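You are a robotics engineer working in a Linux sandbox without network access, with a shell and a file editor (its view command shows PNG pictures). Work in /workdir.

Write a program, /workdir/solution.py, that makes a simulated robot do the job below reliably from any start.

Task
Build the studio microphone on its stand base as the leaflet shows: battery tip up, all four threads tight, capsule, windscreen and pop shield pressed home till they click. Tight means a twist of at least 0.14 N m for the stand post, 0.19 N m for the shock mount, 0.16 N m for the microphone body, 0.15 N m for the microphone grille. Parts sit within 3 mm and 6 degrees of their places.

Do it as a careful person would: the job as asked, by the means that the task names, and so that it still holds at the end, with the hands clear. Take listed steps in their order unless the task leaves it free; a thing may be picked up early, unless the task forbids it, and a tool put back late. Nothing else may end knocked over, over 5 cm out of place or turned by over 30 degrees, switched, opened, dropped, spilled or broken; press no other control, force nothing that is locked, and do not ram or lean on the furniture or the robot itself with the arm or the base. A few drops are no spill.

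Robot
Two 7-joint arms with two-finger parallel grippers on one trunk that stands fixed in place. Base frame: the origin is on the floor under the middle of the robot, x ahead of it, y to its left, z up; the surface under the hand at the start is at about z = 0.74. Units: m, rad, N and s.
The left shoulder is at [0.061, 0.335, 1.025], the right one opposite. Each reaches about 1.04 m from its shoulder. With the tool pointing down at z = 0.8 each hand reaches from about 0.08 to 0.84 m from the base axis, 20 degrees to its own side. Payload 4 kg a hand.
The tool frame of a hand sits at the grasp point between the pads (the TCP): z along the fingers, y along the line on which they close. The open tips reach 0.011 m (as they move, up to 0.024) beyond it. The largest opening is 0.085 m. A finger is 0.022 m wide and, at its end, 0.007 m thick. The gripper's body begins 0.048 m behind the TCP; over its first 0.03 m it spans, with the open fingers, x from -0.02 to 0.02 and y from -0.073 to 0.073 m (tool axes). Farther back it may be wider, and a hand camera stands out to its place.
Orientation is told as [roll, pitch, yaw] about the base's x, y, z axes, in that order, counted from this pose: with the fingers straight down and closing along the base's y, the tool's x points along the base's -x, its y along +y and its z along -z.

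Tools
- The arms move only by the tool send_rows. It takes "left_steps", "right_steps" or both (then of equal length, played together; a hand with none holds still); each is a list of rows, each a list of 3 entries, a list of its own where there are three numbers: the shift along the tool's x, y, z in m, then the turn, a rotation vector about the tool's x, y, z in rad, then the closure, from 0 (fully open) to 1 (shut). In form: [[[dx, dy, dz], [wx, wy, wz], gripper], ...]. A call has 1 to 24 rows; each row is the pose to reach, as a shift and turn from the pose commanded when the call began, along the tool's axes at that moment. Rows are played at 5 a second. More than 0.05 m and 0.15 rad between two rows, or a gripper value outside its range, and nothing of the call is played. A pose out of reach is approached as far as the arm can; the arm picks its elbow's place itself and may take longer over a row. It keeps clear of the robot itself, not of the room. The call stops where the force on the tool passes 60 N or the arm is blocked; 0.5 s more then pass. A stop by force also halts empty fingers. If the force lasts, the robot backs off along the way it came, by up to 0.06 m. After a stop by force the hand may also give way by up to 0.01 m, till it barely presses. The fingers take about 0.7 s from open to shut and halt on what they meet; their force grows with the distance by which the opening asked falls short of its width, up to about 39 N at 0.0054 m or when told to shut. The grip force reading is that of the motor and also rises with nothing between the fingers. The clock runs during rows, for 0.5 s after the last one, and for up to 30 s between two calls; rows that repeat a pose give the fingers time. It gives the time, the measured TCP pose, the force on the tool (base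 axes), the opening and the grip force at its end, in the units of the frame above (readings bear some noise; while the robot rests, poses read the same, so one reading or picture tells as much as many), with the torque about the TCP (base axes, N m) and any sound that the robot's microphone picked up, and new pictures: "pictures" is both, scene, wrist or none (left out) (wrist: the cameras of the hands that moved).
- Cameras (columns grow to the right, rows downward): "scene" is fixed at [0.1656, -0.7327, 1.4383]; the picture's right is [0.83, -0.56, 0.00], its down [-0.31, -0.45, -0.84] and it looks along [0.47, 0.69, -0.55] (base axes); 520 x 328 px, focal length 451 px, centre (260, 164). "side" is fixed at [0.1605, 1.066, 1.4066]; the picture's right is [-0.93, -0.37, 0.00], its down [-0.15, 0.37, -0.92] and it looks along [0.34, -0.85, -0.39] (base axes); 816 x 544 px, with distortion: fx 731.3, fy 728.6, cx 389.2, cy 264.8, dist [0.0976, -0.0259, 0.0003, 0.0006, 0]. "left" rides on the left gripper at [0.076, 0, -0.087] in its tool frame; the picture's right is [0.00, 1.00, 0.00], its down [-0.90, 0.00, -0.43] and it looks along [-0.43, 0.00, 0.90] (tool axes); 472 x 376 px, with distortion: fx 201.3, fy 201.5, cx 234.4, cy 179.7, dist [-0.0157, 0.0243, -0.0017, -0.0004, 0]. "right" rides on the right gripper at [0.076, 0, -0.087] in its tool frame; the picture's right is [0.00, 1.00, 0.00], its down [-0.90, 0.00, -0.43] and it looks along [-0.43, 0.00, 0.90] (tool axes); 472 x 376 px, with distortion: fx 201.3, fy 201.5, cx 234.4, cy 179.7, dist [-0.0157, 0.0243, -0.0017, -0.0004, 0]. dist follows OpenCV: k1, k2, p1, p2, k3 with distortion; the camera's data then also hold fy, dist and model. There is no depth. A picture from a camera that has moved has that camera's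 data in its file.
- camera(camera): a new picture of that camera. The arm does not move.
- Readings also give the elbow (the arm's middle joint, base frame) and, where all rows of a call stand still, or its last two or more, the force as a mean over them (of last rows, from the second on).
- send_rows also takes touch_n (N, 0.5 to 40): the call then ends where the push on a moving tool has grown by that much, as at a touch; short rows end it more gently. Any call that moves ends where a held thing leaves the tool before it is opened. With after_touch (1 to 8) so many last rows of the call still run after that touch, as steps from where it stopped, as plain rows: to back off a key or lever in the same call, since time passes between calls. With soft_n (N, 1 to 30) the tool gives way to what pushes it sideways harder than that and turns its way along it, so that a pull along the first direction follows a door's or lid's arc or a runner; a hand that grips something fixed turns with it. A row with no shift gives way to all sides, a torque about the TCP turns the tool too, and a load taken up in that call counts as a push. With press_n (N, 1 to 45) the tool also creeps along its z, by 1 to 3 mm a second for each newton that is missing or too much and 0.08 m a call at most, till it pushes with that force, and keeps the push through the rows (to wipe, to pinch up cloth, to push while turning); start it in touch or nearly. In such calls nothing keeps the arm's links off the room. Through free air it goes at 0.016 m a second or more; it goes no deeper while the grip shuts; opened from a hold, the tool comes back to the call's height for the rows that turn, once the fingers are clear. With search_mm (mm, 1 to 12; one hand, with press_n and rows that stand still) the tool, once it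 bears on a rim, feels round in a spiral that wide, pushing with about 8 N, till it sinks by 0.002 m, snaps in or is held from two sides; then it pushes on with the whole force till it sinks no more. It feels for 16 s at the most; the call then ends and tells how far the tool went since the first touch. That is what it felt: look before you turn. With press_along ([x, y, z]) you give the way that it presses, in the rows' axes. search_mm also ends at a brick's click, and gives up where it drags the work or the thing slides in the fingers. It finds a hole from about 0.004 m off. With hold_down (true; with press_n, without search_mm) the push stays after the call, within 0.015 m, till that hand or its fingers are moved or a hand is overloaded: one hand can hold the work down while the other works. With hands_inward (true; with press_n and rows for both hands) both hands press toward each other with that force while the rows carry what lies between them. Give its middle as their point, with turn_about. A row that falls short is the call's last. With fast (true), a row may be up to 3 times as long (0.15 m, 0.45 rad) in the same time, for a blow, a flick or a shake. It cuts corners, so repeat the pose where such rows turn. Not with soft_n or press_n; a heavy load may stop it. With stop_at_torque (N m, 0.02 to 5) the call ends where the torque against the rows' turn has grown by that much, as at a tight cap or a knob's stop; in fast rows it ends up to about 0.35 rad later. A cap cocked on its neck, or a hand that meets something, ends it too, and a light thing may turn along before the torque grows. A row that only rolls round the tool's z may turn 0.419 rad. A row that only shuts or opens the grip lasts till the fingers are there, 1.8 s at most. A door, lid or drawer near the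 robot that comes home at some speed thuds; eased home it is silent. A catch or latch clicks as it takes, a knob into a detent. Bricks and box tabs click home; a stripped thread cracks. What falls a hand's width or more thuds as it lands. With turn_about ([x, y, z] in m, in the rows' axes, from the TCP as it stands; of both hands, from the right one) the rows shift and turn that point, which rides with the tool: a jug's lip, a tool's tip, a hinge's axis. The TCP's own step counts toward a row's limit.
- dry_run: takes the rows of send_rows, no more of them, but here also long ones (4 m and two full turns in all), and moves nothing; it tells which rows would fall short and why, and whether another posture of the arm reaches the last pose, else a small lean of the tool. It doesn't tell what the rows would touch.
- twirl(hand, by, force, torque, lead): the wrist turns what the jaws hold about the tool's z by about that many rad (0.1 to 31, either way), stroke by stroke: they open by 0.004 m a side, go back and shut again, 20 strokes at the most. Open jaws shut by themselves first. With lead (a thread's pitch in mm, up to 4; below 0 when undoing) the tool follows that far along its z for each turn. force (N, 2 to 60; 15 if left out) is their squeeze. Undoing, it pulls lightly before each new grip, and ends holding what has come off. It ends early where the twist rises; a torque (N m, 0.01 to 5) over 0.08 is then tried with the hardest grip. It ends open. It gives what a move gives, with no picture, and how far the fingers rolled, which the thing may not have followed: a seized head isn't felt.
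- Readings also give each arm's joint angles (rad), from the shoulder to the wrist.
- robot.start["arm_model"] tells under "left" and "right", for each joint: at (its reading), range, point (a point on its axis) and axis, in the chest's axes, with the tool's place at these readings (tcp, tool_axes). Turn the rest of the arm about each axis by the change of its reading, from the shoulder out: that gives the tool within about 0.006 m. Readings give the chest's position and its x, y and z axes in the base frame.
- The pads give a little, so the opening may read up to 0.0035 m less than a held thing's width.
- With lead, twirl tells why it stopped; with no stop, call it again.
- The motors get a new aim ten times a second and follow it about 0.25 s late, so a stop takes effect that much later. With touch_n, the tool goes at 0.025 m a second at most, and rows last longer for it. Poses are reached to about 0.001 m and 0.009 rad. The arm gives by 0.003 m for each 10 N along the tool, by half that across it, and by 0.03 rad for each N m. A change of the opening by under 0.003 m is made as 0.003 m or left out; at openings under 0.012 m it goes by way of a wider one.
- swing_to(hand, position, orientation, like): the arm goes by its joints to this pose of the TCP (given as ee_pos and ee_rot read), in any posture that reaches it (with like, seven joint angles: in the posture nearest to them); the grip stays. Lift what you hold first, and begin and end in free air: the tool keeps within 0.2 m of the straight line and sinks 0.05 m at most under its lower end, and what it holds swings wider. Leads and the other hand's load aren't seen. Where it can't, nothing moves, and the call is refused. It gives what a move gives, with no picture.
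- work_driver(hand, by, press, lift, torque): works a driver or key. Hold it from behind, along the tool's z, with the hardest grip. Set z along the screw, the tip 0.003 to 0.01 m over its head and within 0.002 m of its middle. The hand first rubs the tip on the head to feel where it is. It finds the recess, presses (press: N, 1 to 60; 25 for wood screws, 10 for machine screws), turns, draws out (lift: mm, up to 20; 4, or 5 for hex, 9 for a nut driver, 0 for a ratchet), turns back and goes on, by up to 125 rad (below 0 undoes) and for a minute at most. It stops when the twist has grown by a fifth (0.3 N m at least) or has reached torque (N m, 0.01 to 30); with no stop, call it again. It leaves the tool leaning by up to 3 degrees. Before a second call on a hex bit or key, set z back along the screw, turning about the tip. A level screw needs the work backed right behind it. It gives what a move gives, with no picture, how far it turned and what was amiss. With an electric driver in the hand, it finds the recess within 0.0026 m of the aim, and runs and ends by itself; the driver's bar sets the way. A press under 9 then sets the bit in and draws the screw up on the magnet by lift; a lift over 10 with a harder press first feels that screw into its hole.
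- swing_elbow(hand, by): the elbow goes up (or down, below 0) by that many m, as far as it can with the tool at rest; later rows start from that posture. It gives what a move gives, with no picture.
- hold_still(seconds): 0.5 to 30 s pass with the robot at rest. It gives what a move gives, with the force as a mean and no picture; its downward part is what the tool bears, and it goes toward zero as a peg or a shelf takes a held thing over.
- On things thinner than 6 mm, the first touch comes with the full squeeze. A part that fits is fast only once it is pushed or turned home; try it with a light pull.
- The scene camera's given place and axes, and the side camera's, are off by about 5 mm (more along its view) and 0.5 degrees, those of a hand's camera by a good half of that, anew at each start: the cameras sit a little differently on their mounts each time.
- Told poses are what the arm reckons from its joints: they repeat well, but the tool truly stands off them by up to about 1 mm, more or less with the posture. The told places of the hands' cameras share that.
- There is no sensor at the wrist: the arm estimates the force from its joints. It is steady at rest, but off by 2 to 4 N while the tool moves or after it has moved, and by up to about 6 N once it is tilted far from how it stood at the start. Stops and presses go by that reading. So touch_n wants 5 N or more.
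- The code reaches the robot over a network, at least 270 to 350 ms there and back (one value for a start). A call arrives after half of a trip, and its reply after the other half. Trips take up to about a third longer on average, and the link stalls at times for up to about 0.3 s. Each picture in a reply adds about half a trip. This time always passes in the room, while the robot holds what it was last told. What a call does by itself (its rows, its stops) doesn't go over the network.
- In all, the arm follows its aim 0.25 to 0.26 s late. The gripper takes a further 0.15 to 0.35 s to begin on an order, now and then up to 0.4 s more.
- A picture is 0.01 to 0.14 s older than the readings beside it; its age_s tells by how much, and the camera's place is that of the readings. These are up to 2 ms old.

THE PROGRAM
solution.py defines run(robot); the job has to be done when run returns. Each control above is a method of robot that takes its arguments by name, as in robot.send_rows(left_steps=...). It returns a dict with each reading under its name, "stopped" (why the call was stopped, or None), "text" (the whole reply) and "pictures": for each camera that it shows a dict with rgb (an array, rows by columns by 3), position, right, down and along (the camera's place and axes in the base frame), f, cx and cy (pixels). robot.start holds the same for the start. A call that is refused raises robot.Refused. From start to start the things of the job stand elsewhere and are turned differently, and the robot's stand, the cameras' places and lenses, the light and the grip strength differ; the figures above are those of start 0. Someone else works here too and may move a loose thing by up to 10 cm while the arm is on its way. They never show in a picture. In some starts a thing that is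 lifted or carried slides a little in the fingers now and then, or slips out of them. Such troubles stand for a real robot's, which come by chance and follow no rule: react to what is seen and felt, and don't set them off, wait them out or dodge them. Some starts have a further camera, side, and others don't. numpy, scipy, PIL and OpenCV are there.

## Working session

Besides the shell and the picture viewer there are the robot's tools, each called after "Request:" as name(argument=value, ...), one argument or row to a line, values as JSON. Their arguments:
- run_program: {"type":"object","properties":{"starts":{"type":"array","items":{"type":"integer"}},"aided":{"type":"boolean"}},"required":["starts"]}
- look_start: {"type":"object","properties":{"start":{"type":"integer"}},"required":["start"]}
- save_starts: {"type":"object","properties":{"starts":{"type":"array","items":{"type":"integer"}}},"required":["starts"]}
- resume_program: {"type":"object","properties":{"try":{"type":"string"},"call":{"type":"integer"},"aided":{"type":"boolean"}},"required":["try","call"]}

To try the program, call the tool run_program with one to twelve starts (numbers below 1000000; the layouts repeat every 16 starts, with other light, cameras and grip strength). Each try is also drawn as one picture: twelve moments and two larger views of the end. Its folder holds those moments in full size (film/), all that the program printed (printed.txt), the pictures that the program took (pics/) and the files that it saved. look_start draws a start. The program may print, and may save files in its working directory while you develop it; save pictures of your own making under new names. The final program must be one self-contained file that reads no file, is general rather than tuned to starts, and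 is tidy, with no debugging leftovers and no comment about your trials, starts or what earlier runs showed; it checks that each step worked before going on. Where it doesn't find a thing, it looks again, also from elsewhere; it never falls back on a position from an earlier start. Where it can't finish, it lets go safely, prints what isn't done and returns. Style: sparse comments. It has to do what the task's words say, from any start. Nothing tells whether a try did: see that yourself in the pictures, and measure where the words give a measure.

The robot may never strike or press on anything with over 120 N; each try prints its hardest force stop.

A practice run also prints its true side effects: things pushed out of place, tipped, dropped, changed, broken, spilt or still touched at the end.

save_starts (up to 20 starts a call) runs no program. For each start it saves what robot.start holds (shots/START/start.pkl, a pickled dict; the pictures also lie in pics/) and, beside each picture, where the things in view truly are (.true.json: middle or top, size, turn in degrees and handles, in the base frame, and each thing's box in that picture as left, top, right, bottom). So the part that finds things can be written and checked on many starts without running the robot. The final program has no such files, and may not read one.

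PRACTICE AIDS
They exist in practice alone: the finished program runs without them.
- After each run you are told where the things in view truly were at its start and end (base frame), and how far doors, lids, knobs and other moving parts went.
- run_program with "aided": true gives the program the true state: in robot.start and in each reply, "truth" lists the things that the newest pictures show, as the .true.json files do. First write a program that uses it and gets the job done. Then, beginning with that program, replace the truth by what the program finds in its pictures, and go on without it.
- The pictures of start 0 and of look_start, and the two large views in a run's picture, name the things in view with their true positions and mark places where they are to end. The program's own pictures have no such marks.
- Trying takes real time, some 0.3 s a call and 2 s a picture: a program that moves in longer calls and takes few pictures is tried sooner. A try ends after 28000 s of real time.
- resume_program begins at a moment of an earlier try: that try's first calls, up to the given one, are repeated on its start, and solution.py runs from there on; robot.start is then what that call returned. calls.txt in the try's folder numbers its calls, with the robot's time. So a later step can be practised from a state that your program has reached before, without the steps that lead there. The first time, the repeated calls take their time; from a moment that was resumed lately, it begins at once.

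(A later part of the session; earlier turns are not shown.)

Request:
run_program(
  starts=[124,125,126,127,128,129,130,131,132,133,134,135],
)

```text
start 124: the program ran to its end; ended at 1898 s after 646 calls; force stops 0; side effects: none; picture: runs/042_start124/film.png
truly, at the start (base frame, m): stand base middle [0.619, 0.064, 0.77], turned 97.0 degrees; microphone battery middle [0.586, -0.187, 0.777], turned 127.0 degrees; stand post middle [0.569, 0.246, 0.763], turned -171.0 degrees; shock mount middle [0.754, 0.153, 0.769], turned -51.0 degrees; microphone body middle [0.755, 0.037, 0.774], turned 64.0 degrees; microphone capsule middle [0.646, -0.168, 0.765], turned 90.0 degrees; microphone grille middle [0.731, -0.066, 0.774], turned -162.0 degrees; foam windscreen middle [0.737, -0.207, 0.779], turned 83.0 degrees; pop shield middle [0.676, 0.278, 0.861], turned -89.0 degrees
truly, at the end (base frame, m): stand base middle [0.441, -0.035, 0.758], turned 46.0 degrees; microphone battery middle [0.441, -0.035, 0.892], turned 125.0 degrees; stand post middle [0.441, -0.035, 0.792], turned -152.0 degrees; shock mount middle [0.441, -0.035, 0.825], turned -22.0 degrees; microphone body middle [0.441, -0.035, 0.864], turned 0.0 degrees; microphone capsule middle [0.441, -0.035, 0.92], turned 125.0 degrees; microphone grille middle [0.441, -0.035, 0.923], turned 14.0 degrees; foam windscreen middle [0.441, -0.035, 0.934], turned 115.0 degrees; pop shield middle [0.479, -0.072, 0.865], turned 46.0 degrees; yellow plug middle [0.589, 0.571, 0.747], turned -90.0 degrees; mailer left back ear middle [0.56, -0.6, 0.741], turned to 0.0 degrees (shut 90.0, open 0.0); yellow plug middle [0.589, 0.531, 0.747], turned -90.0 degrees; mailer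 left outer wall middle [0.463, -0.595, 0.741], turned to 0.0 degrees (shut 90.0, open 0.0); mailer left wall top middle [0.463, -0.56, 0.741], turned to 0.0 degrees (shut 90.0, open 0.0); mailer left inner wall middle [0.463, -0.526, 0.741], turned to 0.0 degrees (shut 90.0, open 0.0); patch bay middle [0.636, 0.745, 0.766], turned -90.0 degrees
truly, parts that move: mailer left back ear turns from 90 (shut) to 0 (open) degrees: 0 at the start, 0 to 0 on the way, 0 at the end; mailer left outer wall turns from 90 (shut) to 0 (open) degrees: 0 at the start, 0 to 0 on the way, 0 at the end; mailer left wall top turns from 90 (shut) to 0 (open) degrees: 0 at the start, 0 to 0 on the way, 0 at the end; mailer left inner wall turns from 90 (shut) to 0 (open) degrees: 0 at the start, 0 to 0 on the way, 0 at the end; mailer left lid wing turns from 90 (shut) to 0 (open) degrees: 0 at the start, 0 to 0 on the way, 0 at the end; mailer back wall turns from 90 (shut) to 0 (open) degrees: -0 at the start, -0 to -0 on the way, -0 at the end
the base did not come up

start 125: the program ran to its end; ended at 2277 s after 803 calls; force stops 0; side effects: none; picture: runs/042_start125/film.png
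truly, at the start (base frame, m): stand base middle [0.519, 0.185, 0.767], turned 147.0 degrees; microphone battery middle [0.503, -0.125, 0.777], turned -17.0 degrees; stand post middle [0.69, -0.17, 0.763], turned 36.0 degrees; shock mount middle [0.707, -0.034, 0.769], turned -95.0 degrees; microphone body middle [0.624, -0.012, 0.774], turned 7.0 degrees; microphone capsule middle [0.687, -0.269, 0.765], turned -115.0 degrees; microphone grille middle [0.614, -0.226, 0.78], turned -93.0 degrees; foam windscreen middle [0.526, -0.364, 0.779], turned -109.0 degrees; pop shield middle [0.639, 0.131, 0.861], turned -93.0 degrees; blue plug middle [0.554, 0.347, 0.747], turned -90.0 degrees
truly, at the end (base frame, m): stand base middle [0.376, -0.036, 0.758], turned 37.0 degrees; microphone battery middle [0.376, -0.035, 0.892], turned -23.0 degrees; stand post middle [0.376, -0.036, 0.792], turned 97.0 degrees; shock mount middle [0.376, -0.036, 0.825], turned -94.0 degrees; microphone body middle [0.376, -0.036, 0.864], turned 22.0 degrees; microphone capsule middle [0.376, -0.036, 0.92], turned 123.0 degrees; microphone grille middle [0.376, -0.036, 0.923], turned 177.0 degrees; foam windscreen middle [0.376, -0.036, 0.934], turned -104.0 degrees; pop shield middle [0.408, -0.078, 0.865], turned 37.0 degrees; patch bay middle [0.586, 0.645, 0.766], turned -90.0 degrees; album middle [0.548, -0.555, 0.748], turned -95.0 degrees; mailer left back ear middle [0.51, -0.7, 0.741], turned to 0.0 degrees (shut 90.0, open 0.0); tuner box middle [0.433, -0.528, 0.749], turned -3.0 degrees; yellow plug middle [0.539, 0.471, 0.747], turned -90.0 degrees; mailer left inner wall middle [0.413, -0.626, 0.741], turned to 0.0 degrees (shut 90.0, open 0.0); mailer left lid wing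 middle [0.609, -0.714, 0.741], turned to 0.0 degrees (shut 90.0, open 0.0)
truly, parts that move: mailer left back ear turns from 90 (shut) to 0 (open) degrees: 0 at the start, 0 to 0 on the way, 0 at the end; mailer left inner wall turns from 90 (shut) to 0 (open) degrees: 0 at the start, 0 to 0 on the way, 0 at the end; mailer left lid wing turns from 90 (shut) to 0 (open) degrees: 0 at the start, 0 to 0 on the way, 0 at the end; mailer left wall top turns from 90 (shut) to 0 (open) degrees: 0 at the start, 0 to 0 on the way, 0 at the end; mailer left outer wall turns from 90 (shut) to 0 (open) degrees: 0 at the start, 0 to 0 on the way, 0 at the end
the shock mount slipped out of the fingers
the shock mount did not stay on

start 126: the program ran to its end; ended at 2496 s after 893 calls; force stops 0; side effects: none; picture: runs/042_start126/film.png
truly, at the start (base frame, m): stand base middle [0.685, -0.068, 0.77], turned 176.0 degrees; microphone battery middle [0.57, -0.305, 0.777], turned -24.0 degrees; stand post middle [0.709, 0.066, 0.763], turned -136.0 degrees; shock mount middle [0.717, 0.216, 0.769], turned 85.0 degrees; microphone body middle [0.573, 0.158, 0.774], turned 0.0 degrees; microphone capsule middle [0.569, -0.231, 0.765], turned -180.0 degrees; microphone grille middle [0.644, -0.245, 0.774], turned 154.0 degrees; foam windscreen middle [0.694, -0.314, 0.779], turned 86.0 degrees; pop shield middle [0.653, 0.165, 0.861], turned -85.0 degrees
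truly, at the end (base frame, m): stand base middle [0.396, 0.05, 0.758], turned 33.0 degrees; microphone battery middle [0.396, 0.05, 0.892], turned -67.0 degrees; stand post middle [0.396, 0.05, 0.792], turned 18.0 degrees; shock mount middle [0.396, 0.05, 0.825], turned 34.0 degrees; microphone body middle [0.396, 0.05, 0.864], turned 69.0 degrees; microphone capsule middle [0.396, 0.05, 0.92], turned 126.0 degrees; microphone grille middle [0.396, 0.05, 0.923], turned -74.0 degrees; foam windscreen middle [0.396, 0.05, 0.934], turned 77.0 degrees; pop shield middle [0.425, 0.005, 0.865], turned 32.0 degrees; patch bay middle [0.636, 0.695, 0.766], turned -90.0 degrees; mailer left back ear middle [0.56, -0.65, 0.741], turned to 0.0 degrees (shut 90.0, open 0.0); mailer left wall top middle [0.463, -0.61, 0.741], turned to 0.0 degrees (shut 90.0, open 0.0); mailer left inner wall middle [0.463, -0.576, 0.741], turned to 0.0 degrees (shut 90.0, open 0.0); yellow plug middle [0.589, 0.521, 0.747], turned -90.0 degrees; album middle [0.598, -0.505, 0.748], turned -95.0 degrees; mailer left outer wall middle [0.463, -0.645, 0.741], turned to 0.0 degrees (shut 90.0, open 0.0)
truly, parts that move: mailer left back ear turns from 90 (shut) to 0 (open) degrees: 0 at the start, 0 to 0 on the way, 0 at the end; mailer left wall top turns from 90 (shut) to 0 (open) degrees: 0 at the start, 0 to 0 on the way, 0 at the end; mailer left inner wall turns from 90 (shut) to 0 (open) degrees: 0 at the start, 0 to 0 on the way, 0 at the end; mailer left outer wall turns from 90 (shut) to 0 (open) degrees: 0 at the start, 0 to 0 on the way, 0 at the end; mailer left lid wing turns from 90 (shut) to 0 (open) degrees: 0 at the start, 0 to 0 on the way, 0 at the end
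the base did not come up
the base is not where it was
the post slipped out of the fingers
the windscreen slipped out of the fingers

start 127: the program ran to its end; ended at 1915 s after 628 calls; force stops 0; side effects: none; picture: runs/042_start127/film.png
truly, at the start (base frame, m): stand base middle [0.644, 0.075, 0.77], turned -89.0 degrees; microphone battery middle [0.562, -0.039, 0.777], turned -6.0 degrees; stand post middle [0.539, 0.201, 0.758], turned 150.0 degrees; shock mount middle [0.602, 0.271, 0.769], turned 9.0 degrees; microphone body middle [0.75, -0.069, 0.774], turned -170.0 degrees; microphone capsule middle [0.622, -0.042, 0.765], turned -174.0 degrees; microphone grille middle [0.676, -0.054, 0.78], turned -89.0 degrees; foam windscreen middle [0.541, -0.195, 0.774], turned -117.0 degrees; pop shield middle [0.678, 0.304, 0.861], turned -89.0 degrees; blue plug middle [0.604, 0.497, 0.747], turned -90.0 degrees; blue plug middle [0.604, 0.537, 0.747], turned -90.0 degrees
truly, at the end (base frame, m): stand base middle [0.439, 0.051, 0.758], turned 39.0 degrees; microphone battery middle [0.439, 0.05, 0.892], turned -12.0 degrees; stand post middle [0.439, 0.051, 0.792], turned 157.0 degrees; shock mount middle [0.439, 0.051, 0.825], turned 34.0 degrees; microphone body middle [0.439, 0.051, 0.864], turned -51.0 degrees; microphone capsule middle [0.439, 0.051, 0.92], turned -84.0 degrees; microphone grille middle [0.439, 0.051, 0.923], turned -92.0 degrees; foam windscreen middle [0.439, 0.051, 0.934], turned -152.0 degrees; pop shield middle [0.473, 0.01, 0.865], turned 42.0 degrees; yellow plug middle [0.589, 0.581, 0.747], turned -90.0 degrees; mailer left back ear middle [0.56, -0.55, 0.741], turned to 0.0 degrees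 (shut 90.0, open 0.0); blue plug middle [0.604, 0.537, 0.747], turned -90.0 degrees; mailer back wall middle [0.561, -0.685, 0.741], turned to -0.0 degrees (shut 90.0, open 0.0); mailer left outer wall middle [0.463, -0.545, 0.741], turned to 0.0 degrees (shut 90.0, open 0.0); blue plug middle [0.604, 0.497, 0.747], turned -90.0 degrees; mailer middle [0.463, -0.685, 0.741], turned -90.0 degrees
truly, parts that move: mailer left back ear turns from 90 (shut) to 0 (open) degrees: 0 at the start, 0 to 0 on the way, 0 at the end; mailer back wall turns from 90 (shut) to 0 (open) degrees: -0 at the start, -0 to -0 on the way, -0 at the end; mailer left outer wall turns from 90 (shut) to 0 (open) degrees: 0 at the start, 0 to 0 on the way, 0 at the end; mailer left wall top turns from 90 (shut) to 0 (open) degrees: 0 at the start, 0 to 0 on the way, 0 at the end; mailer left lid wing turns from 90 (shut) to 0 (open) degrees: 0 at the start, 0 to 0 on the way, 0 at the end; mailer lid turns from 90 (shut) to 0 (open) degrees: -0 at the start, -0 to -0 on the way, -0 at the end; mailer left inner wall turns from 90 (shut) to 0 (open) degrees: 0 at the start, 0 to 0 on the way, 0 at the end
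the shock mount is no longer where it was

start 128: the program ran to its end; ended at 1978 s after 653 calls; force stops 0; side effects: none; picture: runs/042_start128/film.png
truly, at the start (base frame, m): stand base middle [0.546, 0.046, 0.766], turned 112.0 degrees; microphone battery middle [0.737, 0.116, 0.777], turned -111.0 degrees; stand post middle [0.628, -0.08, 0.763], turned -160.0 degrees; shock mount middle [0.741, -0.02, 0.769], turned -29.0 degrees; microphone body middle [0.74, 0.229, 0.774], turned -103.0 degrees; microphone capsule middle [0.745, -0.155, 0.765], turned 79.0 degrees; microphone grille middle [0.776, -0.377, 0.762], turned 82.0 degrees; foam windscreen middle [0.643, -0.208, 0.779], turned -98.0 degrees; pop shield middle [0.687, 0.266, 0.861], turned -89.0 degrees; tuner box middle [0.483, -0.378, 0.749], turned -3.0 degrees; plectrum tin middle [0.378, -0.38, 0.748], turned -84.0 degrees
truly, at the end (base frame, m): stand base middle [0.444, -0.05, 0.758], turned 45.0 degrees; microphone battery middle [0.444, -0.05, 0.892], turned -80.0 degrees; stand post middle [0.444, -0.05, 0.792], turned 144.0 degrees; shock mount middle [0.444, -0.05, 0.825], turned -31.0 degrees; microphone body middle [0.444, -0.05, 0.864], turned -129.0 degrees; microphone capsule middle [0.444, -0.05, 0.92], turned 126.0 degrees; microphone grille middle [0.444, -0.05, 0.923], turned -108.0 degrees; foam windscreen middle [0.444, -0.05, 0.934], turned -126.0 degrees; pop shield middle [0.481, -0.088, 0.865], turned 44.0 degrees; yellow plug middle [0.589, 0.581, 0.747], turned -90.0 degrees; yellow plug middle [0.589, 0.621, 0.747], turned -90.0 degrees; mailer left back ear middle [0.56, -0.55, 0.741], turned to 0.0 degrees (shut 90.0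, open 0.0); blue plug middle [0.604, 0.537, 0.747], turned -90.0 degrees; mailer back wall middle [0.561, -0.685, 0.741], turned to -0.0 degrees (shut 90.0, open 0.0); mailer left outer wall middle [0.463, -0.545, 0.741], turned to 0.0 degrees (shut 90.0, open 0.0); blue plug middle [0.604, 0.497, 0.747], turned -90.0 degrees
truly, parts that move: mailer left back ear turns from 90 (shut) to 0 (open) degrees: 0 at the start, 0 to 0 on the way, 0 at the end; mailer back wall turns from 90 (shut) to 0 (open) degrees: -0 at the start, -0 to -0 on the way, -0 at the end; mailer left outer wall turns from 90 (shut) to 0 (open) degrees: 0 at the start, 0 to 0 on the way, 0 at the end; mailer left wall top turns from 90 (shut) to 0 (open) degrees: 0 at the start, 0 to 0 on the way, 0 at the end; mailer left lid wing turns from 90 (shut) to 0 (open) degrees: 0 at the start, 0 to 0 on the way, 0 at the end; mailer lid turns from 90 (shut) to 0 (open) degrees: -0 at the start, -0 to -0 on the way, -0 at the end; mailer left inner wall turns from 90 (shut) to 0 (open) degrees: 0 at the start, 0 to 0 on the way, 0 at the end; mailer tuck flap turns from 90 (shut) to 0 (open) degrees: -0 at the start, -0 to -0 on the way, -0 at the end

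start 129: the program ran to its end; ended at 1946 s after 644 calls; force stops 0; side effects: none; picture: runs/042_start129/film.png
truly, at the start (base frame, m): stand base middle [0.439, -0.067, 0.766], turned 90.0 degrees; microphone battery middle [0.634, -0.224, 0.777], turned -107.0 degrees; stand post middle [0.487, -0.21, 0.763], turned -105.0 degrees; shock mount middle [0.656, 0.231, 0.769], turned -46.0 degrees; microphone body middle [0.644, 0.14, 0.774], turned 38.0 degrees; microphone capsule middle [0.59, -0.054, 0.765], turned -100.0 degrees; microphone grille middle [0.611, -0.134, 0.774], turned 131.0 degrees; foam windscreen middle [0.532, -0.301, 0.779], turned -5.0 degrees; pop shield middle [0.576, 0.184, 0.861], turned -91.0 degrees
truly, at the end (base frame, m): stand base middle [0.346, -0.041, 0.758], turned 49.0 degrees; microphone battery middle [0.346, -0.041, 0.892], turned -107.0 degrees; stand post middle [0.346, -0.041, 0.792], turned -139.0 degrees; shock mount middle [0.346, -0.041, 0.825], turned -63.0 degrees; microphone body middle [0.346, -0.041, 0.864], turned -94.0 degrees; microphone capsule middle [0.346, -0.041, 0.92], turned 176.0 degrees; microphone grille middle [0.346, -0.041, 0.923], turned 46.0 degrees; foam windscreen middle [0.346, -0.041, 0.934], turned -13.0 degrees; pop shield middle [0.386, -0.076, 0.865], turned 49.0 degrees; patch bay middle [0.536, 0.695, 0.766], turned -90.0 degrees; mailer left lid wing middle [0.559, -0.664, 0.741], turned to 0.0 degrees (shut 90.0, open 0.0); album middle [0.498, -0.505, 0.748], turned -95.0 degrees; mailer left back ear middle [0.46, -0.65, 0.741], turned to 0.0 degrees (shut 90.0, open 0.0); mailer left wall top middle [0.363, -0.61, 0.741], turned to 0.0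 degrees (shut 90.0, open 0.0); mailer left inner wall middle [0.363, -0.576, 0.741], turned to 0.0 degrees (shut 90.0, open 0.0); mailer left outer wall middle [0.363, -0.645, 0.741], turned to 0.0 degrees (shut 90.0, open 0.0)
truly, parts that move: mailer left lid wing turns from 90 (shut) to 0 (open) degrees: 0 at the start, 0 to 0 on the way, 0 at the end; mailer left back ear turns from 90 (shut) to 0 (open) degrees: 0 at the start, 0 to 0 on the way, 0 at the end; mailer left wall top turns from 90 (shut) to 0 (open) degrees: 0 at the start, 0 to 0 on the way, 0 at the end; mailer left inner wall turns from 90 (shut) to 0 (open) degrees: 0 at the start, 0 to 0 on the way, 0 at the end; mailer left outer wall turns from 90 (shut) to 0 (open) degrees: 0 at the start, 0 to 0 on the way, 0 at the end

start 130: the program ran to its end; ended at 2080 s after 682 calls; force stops 0; side effects: none; picture: runs/042_start130/film.png
truly, at the start (base frame, m): stand base middle [0.635, -0.015, 0.77], turned -90.0 degrees; microphone battery middle [0.761, -0.122, 0.777], turned -109.0 degrees; stand post middle [0.736, 0.133, 0.763], turned -93.0 degrees; shock mount middle [0.571, 0.149, 0.769], turned -117.0 degrees; microphone body middle [0.756, 0.208, 0.774], turned -149.0 degrees; microphone capsule middle [0.74, -0.257, 0.765], turned -145.0 degrees; microphone grille middle [0.677, -0.126, 0.774], turned -56.0 degrees; foam windscreen middle [0.556, -0.292, 0.776], turned -7.0 degrees; pop shield middle [0.673, 0.213, 0.861], turned -90.0 degrees
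truly, at the end (base frame, m): stand base middle [0.423, -0.036, 0.758], turned 33.0 degrees; microphone battery middle [0.423, -0.036, 0.892], turned -116.0 degrees; stand post middle [0.423, -0.036, 0.792], turned 131.0 degrees; shock mount middle [0.423, -0.036, 0.825], turned 154.0 degrees; microphone body middle [0.423, -0.036, 0.864], turned 173.0 degrees; microphone capsule middle [0.423, -0.036, 0.92], turned 152.0 degrees; microphone grille middle [0.423, -0.036, 0.923], turned 146.0 degrees; foam windscreen middle [0.423, -0.036, 0.934], turned -13.0 degrees; pop shield middle [0.452, -0.08, 0.865], turned 34.0 degrees; patch bay middle [0.636, 0.695, 0.766], turned -90.0 degrees; mailer left back ear middle [0.56, -0.65, 0.741], turned to 0.0 degrees (shut 90.0, open 0.0); yellow plug middle [0.589, 0.521, 0.747], turned -90.0 degrees; mailer left wall top middle [0.463, -0.61, 0.741], turned to 0.0 degrees (shut 90.0, open 0.0); mailer left inner wall middle [0.463, -0.576, 0.741], turned to 0.0 degrees (shut 90.0, open 0.0); mailer left outer wall middle [0.463, -0.645, 0.741], turned to 0.0 degrees (shut 90.0, open 0.0); album middle [0.598, -0.505, 0.748], turned -95.0 degrees
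truly, parts that move: mailer left back ear turns from 90 (shut) to 0 (open) degrees: 0 at the start, 0 to 0 on the way, 0 at the end; mailer left wall top turns from 90 (shut) to 0 (open) degrees: 0 at the start, 0 to 0 on the way, 0 at the end; mailer left inner wall turns from 90 (shut) to 0 (open) degrees: 0 at the start, 0 to 0 on the way, 0 at the end; mailer left outer wall turns from 90 (shut) to 0 (open) degrees: 0 at the start, 0 to 0 on the way, 0 at the end; mailer left lid wing turns from 90 (shut) to 0 (open) degrees: 0 at the start, 0 to 0 on the way, 0 at the end
the windscreen slipped out of the fingers

start 131: the program ran to its end; ended at 1814 s after 591 calls; force stops 0; side effects: none; picture: runs/042_start131/film.png
truly, at the start (base frame, m): stand base middle [0.524, -0.137, 0.77], turned 110.0 degrees; microphone battery middle [0.652, -0.279, 0.777], turned -73.0 degrees; stand post middle [0.664, -0.06, 0.763], turned -143.0 degrees; shock mount middle [0.469, 0.096, 0.769], turned 177.0 degrees; microphone body middle [0.668, 0.032, 0.774], turned 67.0 degrees; microphone capsule middle [0.534, -0.382, 0.765], turned -171.0 degrees; microphone grille middle [0.332, -0.364, 0.762], turned -21.0 degrees; foam windscreen middle [0.621, -0.371, 0.779], turned -112.0 degrees; pop shield middle [0.593, 0.082, 0.861], turned -91.0 degrees
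truly, at the end (base frame, m): stand base middle [0.341, -0.039, 0.758], turned 30.0 degrees; microphone battery middle [0.341, -0.039, 0.892], turned -82.0 degrees; stand post middle [0.341, -0.039, 0.792], turned 34.0 degrees; shock mount middle [0.341, -0.039, 0.825], turned 127.0 degrees; microphone body middle [0.341, -0.039, 0.864], turned -157.0 degrees; microphone capsule middle [0.341, -0.039, 0.92], turned -81.0 degrees; microphone grille middle [0.341, -0.039, 0.923], turned -61.0 degrees; foam windscreen middle [0.341, -0.039, 0.934], turned -87.0 degrees; pop shield middle [0.367, -0.085, 0.865], turned 29.0 degrees; patch bay middle [0.536, 0.595, 0.766], turned -90.0 degrees; album middle [0.498, -0.605, 0.748], turned -95.0 degrees; green plug middle [0.662, 0.503, 0.747], turned 0.0 degrees; tuner box middle [0.383, -0.578, 0.749], turned -3.0 degrees; mailer left lid wing middle [0.559, -0.764, 0.741], turned to 0.0 degrees (shut 90.0, open 0.0); mailer left back ear middle [0.46, -0.75, 0.741], turned to 0.0 degrees (shut 90.0, open 0.0); yellow plug middle [0.489, 0.421, 0.747], turned -90.0 degrees
truly, parts that move: mailer left lid wing turns from 90 (shut) to 0 (open) degrees: 0 at the start, 0 to 0 on the way, 0 at the end; mailer left back ear turns from 90 (shut) to 0 (open) degrees: 0 at the start, 0 to 0 on the way, 0 at the end; mailer left inner wall turns from 90 (shut) to 0 (open) degrees: 0 at the start, 0 to 0 on the way, 0 at the end; mailer left wall top turns from 90 (shut) to 0 (open) degrees: 0 at the start, 0 to 0 on the way, 0 at the end; mailer left outer wall turns from 90 (shut) to 0 (open) degrees: 0 at the start, 0 to 0 on the way, 0 at the end
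the grille is no longer where it was

start 132: the program ran to its end; ended at 2162 s after 735 calls; force stops 0; side effects: none; picture: runs/042_start132/film.png
truly, at the start (base frame, m): stand base middle [0.507, 0.076, 0.768], turned 67.0 degrees; microphone battery middle [0.665, 0.13, 0.777], turned -170.0 degrees; stand post middle [0.692, 0.285, 0.763], turned -63.0 degrees; shock mount middle [0.535, 0.274, 0.769], turned 18.0 degrees; microphone body middle [0.662, 0.058, 0.774], turned -100.0 degrees; microphone capsule middle [0.543, -0.182, 0.765], turned -61.0 degrees; microphone grille middle [0.689, -0.141, 0.774], turned 110.0 degrees; foam windscreen middle [0.664, -0.025, 0.779], turned -136.0 degrees; pop shield middle [0.642, 0.298, 0.861], turned -93.0 degrees; tuner box middle [0.433, -0.378, 0.749], turned -3.0 degrees; blue plug middle [0.554, 0.497, 0.747], turned -90.0 degrees; blue plug middle [0.554, 0.537, 0.747], turned -90.0 degrees; plectrum tin middle [0.328, -0.38, 0.748], turned -84.0 degrees
truly, at the end (base frame, m): stand base middle [0.376, -0.036, 0.758], turned 46.0 degrees; microphone battery middle [0.376, -0.036, 0.892], turned 178.0 degrees; stand post middle [0.376, -0.036, 0.792], turned 22.0 degrees; shock mount middle [0.376, -0.036, 0.825], turned 73.0 degrees; microphone body middle [0.376, -0.036, 0.864], turned 161.0 degrees; microphone capsule middle [0.376, -0.036, 0.92], turned -171.0 degrees; microphone grille middle [0.376, -0.036, 0.923], turned -16.0 degrees; foam windscreen middle [0.376, -0.036, 0.934], turned -134.0 degrees; pop shield middle [0.414, -0.073, 0.865], turned 46.0 degrees; yellow plug middle [0.539, 0.581, 0.747], turned -90.0 degrees; yellow plug middle [0.539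, 0.621, 0.747], turned -90.0 degrees; blue plug middle [0.554, 0.537, 0.747], turned -90.0 degrees; mailer left back ear middle [0.51, -0.55, 0.741], turned to 0.0 degrees (shut 90.0, open 0.0); mailer left lid wing middle [0.609, -0.564, 0.741], turned to 0.0 degrees (shut 90.0, open 0.0); blue plug middle [0.554, 0.497, 0.747], turned -90.0 degrees; mailer back wall middle [0.511, -0.685, 0.741], turned to -0.0 degrees (shut 90.0, open 0.0)
truly, parts that move: mailer left back ear turns from 90 (shut) to 0 (open) degrees: 0 at the start, 0 to 0 on the way, 0 at the end; mailer left lid wing turns from 90 (shut) to 0 (open) degrees: 0 at the start, 0 to 0 on the way, 0 at the end; mailer back wall turns from 90 (shut) to 0 (open) degrees: -0 at the start, -0 to -0 on the way, -0 at the end; mailer lid turns from 90 (shut) to 0 (open) degrees: -0 at the start, -0 to -0 on the way, -0 at the end; mailer left outer wall turns from 90 (shut) to 0 (open) degrees: 0 at the start, 0 to 0 on the way, 0 at the end; mailer left wall top turns from 90 (shut) to 0 (open) degrees: 0 at the start, 0 to 0 on the way, 0 at the end; mailer left inner wall turns from 90 (shut) to 0 (open) degrees: 0 at the start, 0 to 0 on the way, 0 at the end
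the shock mount slipped out of the fingers
the body is no longer where it was
the capsule slipped out of the fingers

start 133: the program ran to its end; ended at 1918 s after 623 calls; force stops 0; side effects: none; picture: runs/042_start133/film.png
truly, at the start (base frame, m): stand base middle [0.534, 0.026, 0.77], turned -90.0 degrees; microphone battery middle [0.482, -0.175, 0.777], turned 98.0 degrees; stand post middle [0.45, 0.295, 0.763], turned -114.0 degrees; shock mount middle [0.51, 0.289, 0.769], turned -91.0 degrees; microphone body middle [0.642, 0.21, 0.774], turned 36.0 degrees; microphone capsule middle [0.406, -0.135, 0.753], turned -148.0 degrees; microphone grille middle [0.466, -0.309, 0.768], turned -93.0 degrees; foam windscreen middle [0.603, -0.111, 0.779], turned 18.0 degrees; pop shield middle [0.571, 0.254, 0.861], turned -90.0 degrees
truly, at the end (base frame, m): stand base middle [0.326, 0.008, 0.758], turned 45.0 degrees; microphone battery middle [0.326, 0.008, 0.892], turned 96.0 degrees; stand post middle [0.326, 0.008, 0.792], turned 164.0 degrees; shock mount middle [0.326, 0.008, 0.825], turned -107.0 degrees; microphone body middle [0.326, 0.008, 0.864], turned -121.0 degrees; microphone capsule middle [0.326, 0.008, 0.92], turned -77.0 degrees; microphone grille middle [0.326, 0.008, 0.923], turned -85.0 degrees; foam windscreen middle [0.326, 0.008, 0.934], turned 48.0 degrees; pop shield middle [0.364, -0.029, 0.865], turned 45.0 degrees; mailer left lid wing middle [0.559, -0.564, 0.741], turned to 0.0 degrees (shut 90.0, open 0.0); mailer lid middle [0.557, -0.685, 0.741], turned to -0.0 degrees (shut 90.0, open 0.0); mailer left back ear middle [0.46, -0.55, 0.741], turned to 0.0 degrees (shut 90.0, open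 0.0); mailer back wall middle [0.461, -0.685, 0.741], turned to -0.0 degrees (shut 90.0, open 0.0); mailer tuck flap middle [0.65, -0.685, 0.741], turned to -0.0 degrees (shut 90.0, open 0.0); mailer left outer wall middle [0.363, -0.545, 0.741], turned to 0.0 degrees (shut 90.0, open 0.0); album middle [0.498, -0.405, 0.748], turned -95.0 degrees
truly, parts that move: mailer left lid wing turns from 90 (shut) to 0 (open) degrees: 0 at the start, 0 to 0 on the way, 0 at the end; mailer lid turns from 90 (shut) to 0 (open) degrees: -0 at the start, -0 to -0 on the way, -0 at the end; mailer left back ear turns from 90 (shut) to 0 (open) degrees: 0 at the start, 0 to 0 on the way, 0 at the end; mailer back wall turns from 90 (shut) to 0 (open) degrees: -0 at the start, -0 to -0 on the way, -0 at the end; mailer tuck flap turns from 90 (shut) to 0 (open) degrees: -0 at the start, -0 to -0 on the way, -0 at the end; mailer left outer wall turns from 90 (shut) to 0 (open) degrees: 0 at the start, 0 to 0 on the way, 0 at the end; mailer left inner wall turns from 90 (shut) to 0 (open) degrees: 0 at the start, 0 to 0 on the way, 0 at the end; mailer left wall top turns from 90 (shut) to 0 (open) degrees: 0 at the start, 0 to 0 on the way, 0 at the end

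start 134: the program ran to its end; ended at 1922 s after 649 calls; force stops 0; side effects: none; picture: runs/042_start134/film.png
truly, at the start (base frame, m): stand base middle [0.517, -0.128, 0.77], turned -164.0 degrees; microphone battery middle [0.52, -0.268, 0.777], turned 16.0 degrees; stand post middle [0.476, 0.155, 0.763], turned -126.0 degrees; shock mount middle [0.63, 0.119, 0.769], turned 65.0 degrees; microphone body middle [0.453, 0.088, 0.774], turned -132.0 degrees; microphone capsule middle [0.469, -0.278, 0.765], turned -142.0 degrees; microphone grille middle [0.65, -0.065, 0.774], turned 165.0 degrees; foam windscreen middle [0.646, -0.316, 0.779], turned 28.0 degrees; pop shield middle [0.561, 0.13, 0.861], turned -87.0 degrees; leaflet middle [0.794, -0.088, 0.885], turned -87.0 degrees; microphone board middle [0.71, -0.092, 0.754], turned -87.0 degrees
truly, at the end (base frame, m): stand base middle [0.325, -0.048, 0.758], turned 40.0 degrees; microphone battery middle [0.325, -0.048, 0.892], turned 20.0 degrees; stand post middle [0.325, -0.048, 0.792], turned -177.0 degrees; shock mount middle [0.325, -0.048, 0.825], turned 32.0 degrees; microphone body middle [0.325, -0.048, 0.864], turned -155.0 degrees; microphone capsule middle [0.325, -0.048, 0.92], turned -78.0 degrees; microphone grille middle [0.325, -0.048, 0.923], turned -147.0 degrees; foam windscreen middle [0.325, -0.048, 0.934], turned 31.0 degrees; pop shield middle [0.359, -0.088, 0.865], turned 40.0 degrees; patch bay middle [0.536, 0.695, 0.766], turned -90.0 degrees; yellow plug middle [0.489, 0.521, 0.747], turned -90.0 degrees; mailer left lid wing middle [0.559, -0.664, 0.741], turned to 0.0 degrees (shut 90.0, open 0.0); album middle [0.498, -0.505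, 0.748], turned -95.0 degrees; mailer left back ear middle [0.46, -0.65, 0.741], turned to 0.0 degrees (shut 90.0, open 0.0); green plug middle [0.662, 0.603, 0.747], turned 0.0 degrees; yellow plug middle [0.489, 0.481, 0.747], turned -90.0 degrees
truly, parts that move: mailer left lid wing turns from 90 (shut) to 0 (open) degrees: 0 at the start, 0 to 0 on the way, 0 at the end; mailer left back ear turns from 90 (shut) to 0 (open) degrees: 0 at the start, 0 to 0 on the way, 0 at the end; mailer left wall top turns from 90 (shut) to 0 (open) degrees: 0 at the start, 0 to 0 on the way, 0 at the end; mailer left inner wall turns from 90 (shut) to 0 (open) degrees: 0 at the start, 0 to 0 on the way, 0 at the end; mailer left outer wall turns from 90 (shut) to 0 (open) degrees: 0 at the start, 0 to 0 on the way, 0 at the end
the fingers did not close on the post

start 135: the program ran to its end; ended at 1990 s after 657 calls; force stops 0; side effects: none; picture: runs/042_start135/film.png
truly, at the start (base frame, m): stand base middle [0.579, -0.103, 0.768], turned -4.0 degrees; microphone battery middle [0.753, 0.016, 0.777], turned 77.0 degrees; stand post middle [0.629, -0.261, 0.763], turned 99.0 degrees; shock mount middle [0.584, 0.136, 0.769], turned 48.0 degrees; microphone body middle [0.768, -0.178, 0.774], turned -150.0 degrees; microphone capsule middle [0.793, -0.052, 0.765], turned 1.0 degrees; microphone grille middle [0.494, -0.459, 0.762], turned 63.0 degrees; foam windscreen middle [0.751, -0.321, 0.779], turned -134.0 degrees; pop shield middle [0.695, 0.119, 0.861], turned -90.0 degrees; plectrum tin middle [0.378, -0.58, 0.748], turned -84.0 degrees; tuner box middle [0.483, -0.578, 0.749], turned -3.0 degrees; blue plug middle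 [0.604, 0.297, 0.747], turned -90.0 degrees
truly, at the end (base frame, m): stand base middle [0.444, -0.043, 0.758], turned 35.0 degrees; microphone battery middle [0.444, -0.044, 0.892], turned 64.0 degrees; stand post middle [0.444, -0.043, 0.792], turned -110.0 degrees; shock mount middle [0.444, -0.043, 0.825], turned -62.0 degrees; microphone body middle [0.444, -0.043, 0.864], turned 179.0 degrees; microphone capsule middle [0.444, -0.043, 0.92], turned 174.0 degrees; microphone grille middle [0.444, -0.043, 0.923], turned -4.0 degrees; foam windscreen middle [0.444, -0.043, 0.934], turned -109.0 degrees; pop shield middle [0.475, -0.087, 0.865], turned 38.0 degrees; patch bay middle [0.636, 0.595, 0.766], turned -90.0 degrees; tuner box middle [0.483, -0.578, 0.749], turned -3.0 degrees; album middle [0.598, -0.605, 0.748], turned -95.0 degrees; mailer left inner wall middle [0.463, -0.676, 0.741], turned to 0.0 degrees (shut 90.0, open 0.0); mailer left wall top middle [0.463, -0.71, 0.741], turned to 0.0 degrees (shut 90.0, open 0.0); plectrum tin middle [0.378, -0.58, 0.748], turned -84.0 degrees; mailer left back ear middle [0.56, -0.75, 0.741], turned to 0.0 degrees (shut 90.0, open 0.0)
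truly, parts that move: mailer left inner wall turns from 90 (shut) to 0 (open) degrees: 0 at the start, 0 to 0 on the way, 0 at the end; mailer left wall top turns from 90 (shut) to 0 (open) degrees: 0 at the start, 0 to 0 on the way, 0 at the end; mailer left back ear turns from 90 (shut) to 0 (open) degrees: 0 at the start, 0 to 0 on the way, 0 at the end; mailer left outer wall turns from 90 (shut) to 0 (open) degrees: 0 at the start, 0 to 0 on the way, 0 at the end
the body slipped out of the fingers
```

```bash
cd /workdir/runs; for s in 124 125 126 127 128 129 130 131 132 133 134 135; do echo "=== $s"; grep -E "twirl|TRACE|feel_in" 042_start$s/log.txt | cut -c1-230; done
```

```text
=== 124
165  494     twirl 1.1 sum 18.6 [ 0.433  0.716 -0.342  1.7    0.312  0.775  0.44 ] the twist at the wrist rose to the torque asked for [0.11, -0.01, 0.03] []
250  771     twirl 0.4 sum 18.6 [ 0.445  0.663 -0.332  1.669  0.271  0.852  0.452] the twist at the wrist rose to the torque asked for [-0.17, -0.35, -0.02] []
334 1061     twirl 0.4 sum 18.6 [ 0.44   0.597 -0.342  1.606  0.23   0.983  0.48 ] the twist at the wrist rose to the torque asked for [-0.05, 0.05, -0.26] []
545 1658     twirl 0.2 sum 18.7 [ 0.396  0.546 -0.405  1.538  0.225  1.108  0.688] the twist at the wrist rose to the torque asked for [0.29, 0.09, -0.12] []
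639 1880 feel_in True (3.7 0.9 6.0)
=== 125
164  499     twirl 0.6 sum 18.7 [ 0.469  0.667 -0.405  1.843  0.38   0.705  0.586] the twist at the wrist rose to the torque asked for [0.07, -0.02, -0.22] []
414 1139     twirl 0.0 sum 18.9 [ 0.394  0.614 -0.522  1.831  0.408  0.808  0.852] the twist at the wrist rose to the torque asked for [-0.2, 0.11, -0.18] []
511 1462     twirl 1.1 sum 19.0 [ 0.567  0.489 -0.257  1.787  0.154  0.888  0.014] the twist at the wrist rose to the torque asked for [-0.12, -0.09, -0.09] []
711 2035     twirl 0.3 sum 18.9 [ 0.386  0.456 -0.511  1.719  0.251  1.03   0.829] the twist at the wrist rose to the torque asked for [-0.15, 0.01, -0.21] []
797 2260 feel_in True (-2.1 1.9 6.9)
=== 126
269  738     twirl 1.3 sum 18.6 [ 0.789  0.742 -0.073  1.59   0.065  0.815 -0.379] the twist at the wrist rose to the torque asked for [0.3, 0.0, -0.03] []
425 1165     twirl 1.7 sum 22.1 [ 0.705  0.688 -0.216  1.562  0.161  0.911 -0.056] the twist at the wrist rose to the torque asked for [0.29, -0.05, -0.07] []
535 1522     twirl 0.8 sum 18.8 [ 0.538  0.674 -0.515  1.518  0.368  1.042  0.887] the twist at the wrist rose to the torque asked for [0.35, -0.06, 0.0] []
749 2136     twirl 1.9 sum 18.4 [ 0.714  0.571 -0.215  1.457  0.129  1.124 -0.148] the twist at the wrist rose to the torque asked for [0.1, -0.03, -0.08] []
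887 2479 feel_in True (2.4 0.0 1.2)
=== 127
145  444     twirl 0.5 sum 18.7 [ 0.539  0.836 -0.426  1.477  0.393  0.913  0.777] the twist at the wrist rose to the torque asked for [-0.52, -0.5, -0.21] []
245  763     twirl 0.2 sum 18.6 [ 0.565  0.775 -0.389  1.457  0.337  0.97   0.646] the twist at the wrist rose to the torque asked for [-0.22, -0.03, -0.15] []
330 1069     twirl 0.2 sum 18.7 [ 0.548  0.724 -0.422  1.389  0.309  1.098  0.744] the twist at the wrist rose to the torque asked for [-0.19, 0.1, -0.13] []
531 1671     twirl 1.9 sum 18.9 [ 0.637  0.644 -0.264  1.333  0.173  1.183  0.187] the twist at the wrist rose to the torque asked for [-0.01, 0.1, -0.03] []
623 1902 feel_in True (-1.2 -2.1 1.4)
=== 128
164  500     twirl 0.0 sum 19.8 [ 0.328  0.742 -0.476  1.716  0.454  0.796  0.848] the twist at the wrist rose to the torque asked for [0.03, 0.27, -0.08] []
246  764     twirl 0.4 sum 18.7 [ 0.4    0.654 -0.351  1.691  0.281  0.845  0.515] the twist at the wrist rose to the torque asked for [-0.01, -0.03, -0.08] []
354 1121     twirl 0.5 sum 18.9 [ 0.319  0.609 -0.489  1.627  0.328  0.991  0.93 ] the twist at the wrist rose to the torque asked for [0.23, -0.13, -0.09] []
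571 1761     twirl 1.9 sum 18.7 [ 0.492  0.506 -0.206  1.569  0.11   1.079 -0.002] the twist at the wrist rose to the torque asked for [0.11, 0.0, -0.09] []
647 1961 feel_in True (-0.4 -1.4 3.1)
=== 129
161  480     twirl 1.6 sum 18.6 [ 0.616  0.59  -0.241  1.957  0.229  0.623 -0.049] the twist at the wrist rose to the torque asked for [0.11, 0.15, 0.02] []
256  793     twirl 0.0 sum 18.6 [ 0.431  0.552 -0.494  1.93   0.368  0.735  0.688] the twist at the wrist rose to the torque asked for [0.05, 0.22, 0.05] []
356 1152     twirl 0.0 sum 18.8 [ 0.384  0.489 -0.564  1.866  0.335  0.878  0.876] the twist at the wrist rose to the torque asked for [0.17, 0.22, -0.05] []
547 1709     twirl 0.0 sum 18.8 [ 0.386  0.419 -0.564  1.787  0.265  1.014  0.939] the twist at the wrist rose to the torque asked for [0.38, 0.17, 0.05] []
638 1929 feel_in True (0.5 0.1 1.5)
=== 130
168  518     twirl 1.6 sum 19.1 [ 0.497  0.682 -0.269  1.756  0.248  0.731  0.246] the twist at the wrist rose to the torque asked for [0.05, 0.35, 0.21] []
253  803     twirl 1.3 sum 18.7 [ 0.6    0.613 -0.11   1.719  0.077  0.82  -0.244] the twist at the wrist rose to the torque asked for [0.03, 0.14, 0.07] []
338 1118     twirl 0.6 sum 18.9 [ 0.349  0.599 -0.508  1.656  0.333  0.977  0.962] the twist at the wrist rose to the torque asked for [0.22, 0.06, 0.02] []
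535 1692     twirl 0.5 sum 18.9 [ 0.333  0.532 -0.527  1.595  0.29   1.089  1.056] the twist at the wrist rose to the torque asked for [0.2, 0.28, 0.1] []
676 2062 feel_in True (-2.3 -1.9 1.5)
=== 131
149  471     twirl 1.8 sum 18.6 [ 0.7    0.579 -0.133  1.958  0.12   0.623 -0.246] the twist at the wrist rose to the torque asked for [-0.32, -0.44, 0.13] []
244  764     twirl 1.2 sum 18.9 [ 0.658  0.513 -0.195  1.932  0.143  0.714 -0.187] the twist at the wrist rose to the torque asked for [-0.12, 0.02, 0.15] []
326 1058     twirl 1.9 sum 18.5 [ 0.588  0.44  -0.286  1.873  0.155  0.853 -0.009] the twist at the wrist rose to the torque asked for [0.07, -0.29, 0.11] []
512 1606     twirl 1.9 sum 18.8 [ 0.538  0.377 -0.347  1.801  0.145  0.991  0.119] the twist at the wrist rose to the torque asked for [0.07, -0.18, 0.22] []
585 1797 feel_in True (1.2 -3.2 1.5)
=== 132
165  519     twirl 1.8 sum 18.9 [ 0.593  0.625 -0.22   1.869  0.206  0.67   0.061] the twist at the wrist rose to the torque asked for [0.04, -0.07, -0.09] []
285  879     twirl 0.7 sum 18.6 [ 0.417  0.607 -0.482  1.834  0.379  0.796  0.717] the twist at the wrist rose to the torque asked for [0.04, 0.1, -0.04] []
377 1195     twirl 0.3 sum 19.1 [ 0.403  0.524 -0.49   1.784  0.295  0.908  0.737] the twist at the wrist rose to the torque asked for [0.16, -0.17, -0.16] []
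654 1965     twirl 1.9 sum 18.7 [ 0.524  0.426 -0.312  1.723  0.148  1.011  0.113] the twist at the wrist rose to the torque asked for [0.14, -0.02, -0.12] []
730 2149 feel_in True (0.1 1.7 1.7)
=== 133
157  503     twirl 1.2 sum 18.6 [ 0.827  0.611 -0.108  1.885  0.106  0.648 -0.4  ] the twist at the wrist rose to the torque asked for [0.06, -0.02, -0.06] []
244  785     twirl 0.7 sum 18.6 [ 0.539  0.609 -0.529  1.848  0.419  0.791  0.709] the twist at the wrist rose to the torque asked for [0.24, -0.11, -0.03] []
329 1083     twirl 1.7 sum 18.1 [ 0.838  0.469 -0.094  1.799  0.061  0.876 -0.705] the twist at the wrist rose to the torque asked for [0.5, -0.26, -0.16] []
539 1696     twirl 0.2 sum 18.7 [ 0.515  0.463 -0.552  1.717  0.272  1.038  0.785] the twist at the wrist rose to the torque asked for [-0.17, -0.38, 0.01] []
617 1901 feel_in True (0.8 -2.0 2.0)
=== 134
189  572     twirl 1.8 sum 18.9 [ 0.607  0.564 -0.283  2.018  0.267  0.595  0.091] the twist at the wrist rose to the torque asked for [-0.24, -0.34, 0.05] []
279  866     twirl 1.2 sum 18.9 [ 0.658  0.489 -0.211  1.988  0.155  0.681 -0.197] the twist at the wrist rose to the torque asked for [-0.12, -0.5, -0.04] []
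361 1159     twirl 0.6 sum 18.8 [ 0.393  0.452 -0.576  1.925  0.323  0.853  0.869] the twist at the wrist rose to the torque asked for [0.06, -0.43, 0.08] []
569 1728     twirl 2.0 sum 18.7 [ 0.515  0.344 -0.391  1.857  0.155  0.972  0.133] the twist at the wrist rose to the torque asked for [-0.3, -0.25, 0.01] []
642 1904 feel_in True (-0.5 1.6 5.7)
=== 135
153  486     twirl 0.3 sum 20.1 [ 0.38   0.731 -0.414  1.693  0.386  0.805  0.642] the twist at the wrist rose to the torque asked for [0.06, 0.07, 0.04] []
236  761     twirl 1.3 sum 18.8 [ 0.576  0.634 -0.098  1.677  0.077  0.834 -0.25 ] the twist at the wrist rose to the torque asked for [0.01, 0.3, 0.07] []
366 1175     twirl 0.0 sum 18.9 [ 0.335  0.613 -0.475  1.62   0.319  0.984  0.888] the twist at the wrist rose to the torque asked for [-0.14, -0.12, -0.04] []
580 1806     twirl 0.0 sum 18.9 [ 0.314  0.559 -0.513  1.55   0.293  1.11   1.038] the twist at the wrist rose to the torque asked for [-0.12, -0.44, -0.02] []
650 1972 feel_in True (-0.1 -0.1 2.1)
```

```bash
cd /workdir/runs && for s in 124 126; do echo "=== $s"; grep -n -B8 -A10 "did not come up" 042_start$s/log.txt | cut -c1-230; done
```

```text
=== 124
1-  0    0 == step post
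2-  0    0 survey for: ['base', 'post', 'shock mount', 'body', 'battery', 'capsule', 'grille', 'windscreen', 'pop shield']
3- 21   66 review 1 base at (620.9 56.1 770.0) tilt 0 q 3.4 
4- 23   70 review 2 base at (620.9 58.1 768.5) tilt 0 q 3.4 
5- 24   74 pick base r S a0 lean 0 m12 w26
6- 30   83 there 23223 q 3.25 d 1.6
7- 31   85     gap 26.0 F [-6.1  2.1  1.3]
8- 32   88     send_rows ['stopped in row 5 (right hand): the arm was blocked']
9: 32   88 PRINT the base did not come up
10- 34   96     touch at +8.9 F [  0.4  -0.6 -12. ]
11- 37  102 set base (438.1 -34.8 740.0)
12- 39  105 review 1 base at (439.0 -32.0 758.0) tilt 0 q 3.4 
13- 42  113 review 2 base at (438.0 -29.5 758.0) tilt 0 q 3.3 
14- 43  117 pick base r S a0 lean 0 m12 w26
15- 49  126 there 22121 q 3.15 d 3.5
16- 53  138     touch at +8.9 F [ -0.2  -0.6 -12.6]
17- 56  143 set base (438.1 -34.8 740.0)
18- 75  191 calib left (3.5 0.4 -3.5 1.4 1.9 1.1) at (441.2 -33.6 758.0) tilt 0
19- 90  228 calib right (-3.3 -0.7 -4.8 -2.2 -7.9 1.5) at (440.7 -34.3 758.0) tilt 0
=== 126
1-  0    0 == step post
2-  0    0 survey for: ['base', 'post', 'shock mount', 'body', 'battery', 'capsule', 'grille', 'windscreen', 'pop shield']
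3- 24   74 review 1 base at (686.5 -64.0 770.0) tilt 0 q 3.7 
4- 26   78 review 2 base at (684.8 -63.6 770.0) tilt 0 q 3.7 
5- 27   82 pick base r S a0 lean 0 m12 w26
6- 33   91 there 24026 q 3.49 d 1.6
7- 35   95     send_rows ['stopped in row 5 (right hand): the arm was blocked']
8: 35   95 PRINT the base did not come up
9- 40  115     touch at +12.2 F [ -1.3  -1.7 -14.2]
10- 43  121 set base (445.5 -40.5 740.0)
11- 45  124 review 1 base at (446.5 -38.2 758.0) tilt 0 q 3.7 
12- 47  129 review 2 base at (445.2 -39.7 758.0) tilt 0 q 3.6 
13- 48  133 pick base r S a0 lean 0 m12 w26
14- 54  142 there 21867 q 3.44 d 2.0
15- 58  153     touch at +9.1 F [ -0.7  -1.6 -13.7]
16- 61  159 set base (445.5 -40.5 740.0)
17- 78  200 PRINT the base is not where it was
18- 78  200 == step post
```

```bash
cd /workdir/runs && grep -l "blocked" */log.txt; grep -c . 042_start124/calls.txt; sed -n 28,38p 042_start124/calls.txt | cut -c1-400; ls 042_start124 | head -30; sed -n 31,42p 042_start126/calls.txt | cut -c1-400
```

```text
027_start12/log.txt
027_start14/log.txt
031_start28/log.txt
036_start108/log.txt
042_start124/log.txt
042_start126/log.txt
646
28 79.0 s send_rows
29 82.8 s send_rows
30 83.1 s camera
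31 85.2 s send_rows
32 87.5 s send_rows
33 92.6 s send_rows
34 96.0 s send_rows
35 98.2 s send_rows
36 100.0 s send_rows
37 101.8 s send_rows
38 104.8 s send_rows
calls.txt
film
film.png
log.txt
looks.pkl
pics
printed.txt
solution.py
state000.pkl
state173.pkl
state258.pkl
state342.pkl
state379.pkl
state453.pkl
state553.pkl
state608.pkl
31 86.9 s send_rows
32 90.7 s send_rows
33 91.0 s camera
34 93.1 s send_rows
35 95.4 s send_rows
36 102.2 s send_rows
37 108.5 s send_rows
38 109.6 s send_rows
39 112.0 s swing_elbow
40 115.2 s send_rows
41 117.3 s send_rows
42 119.2 s send_rows
```

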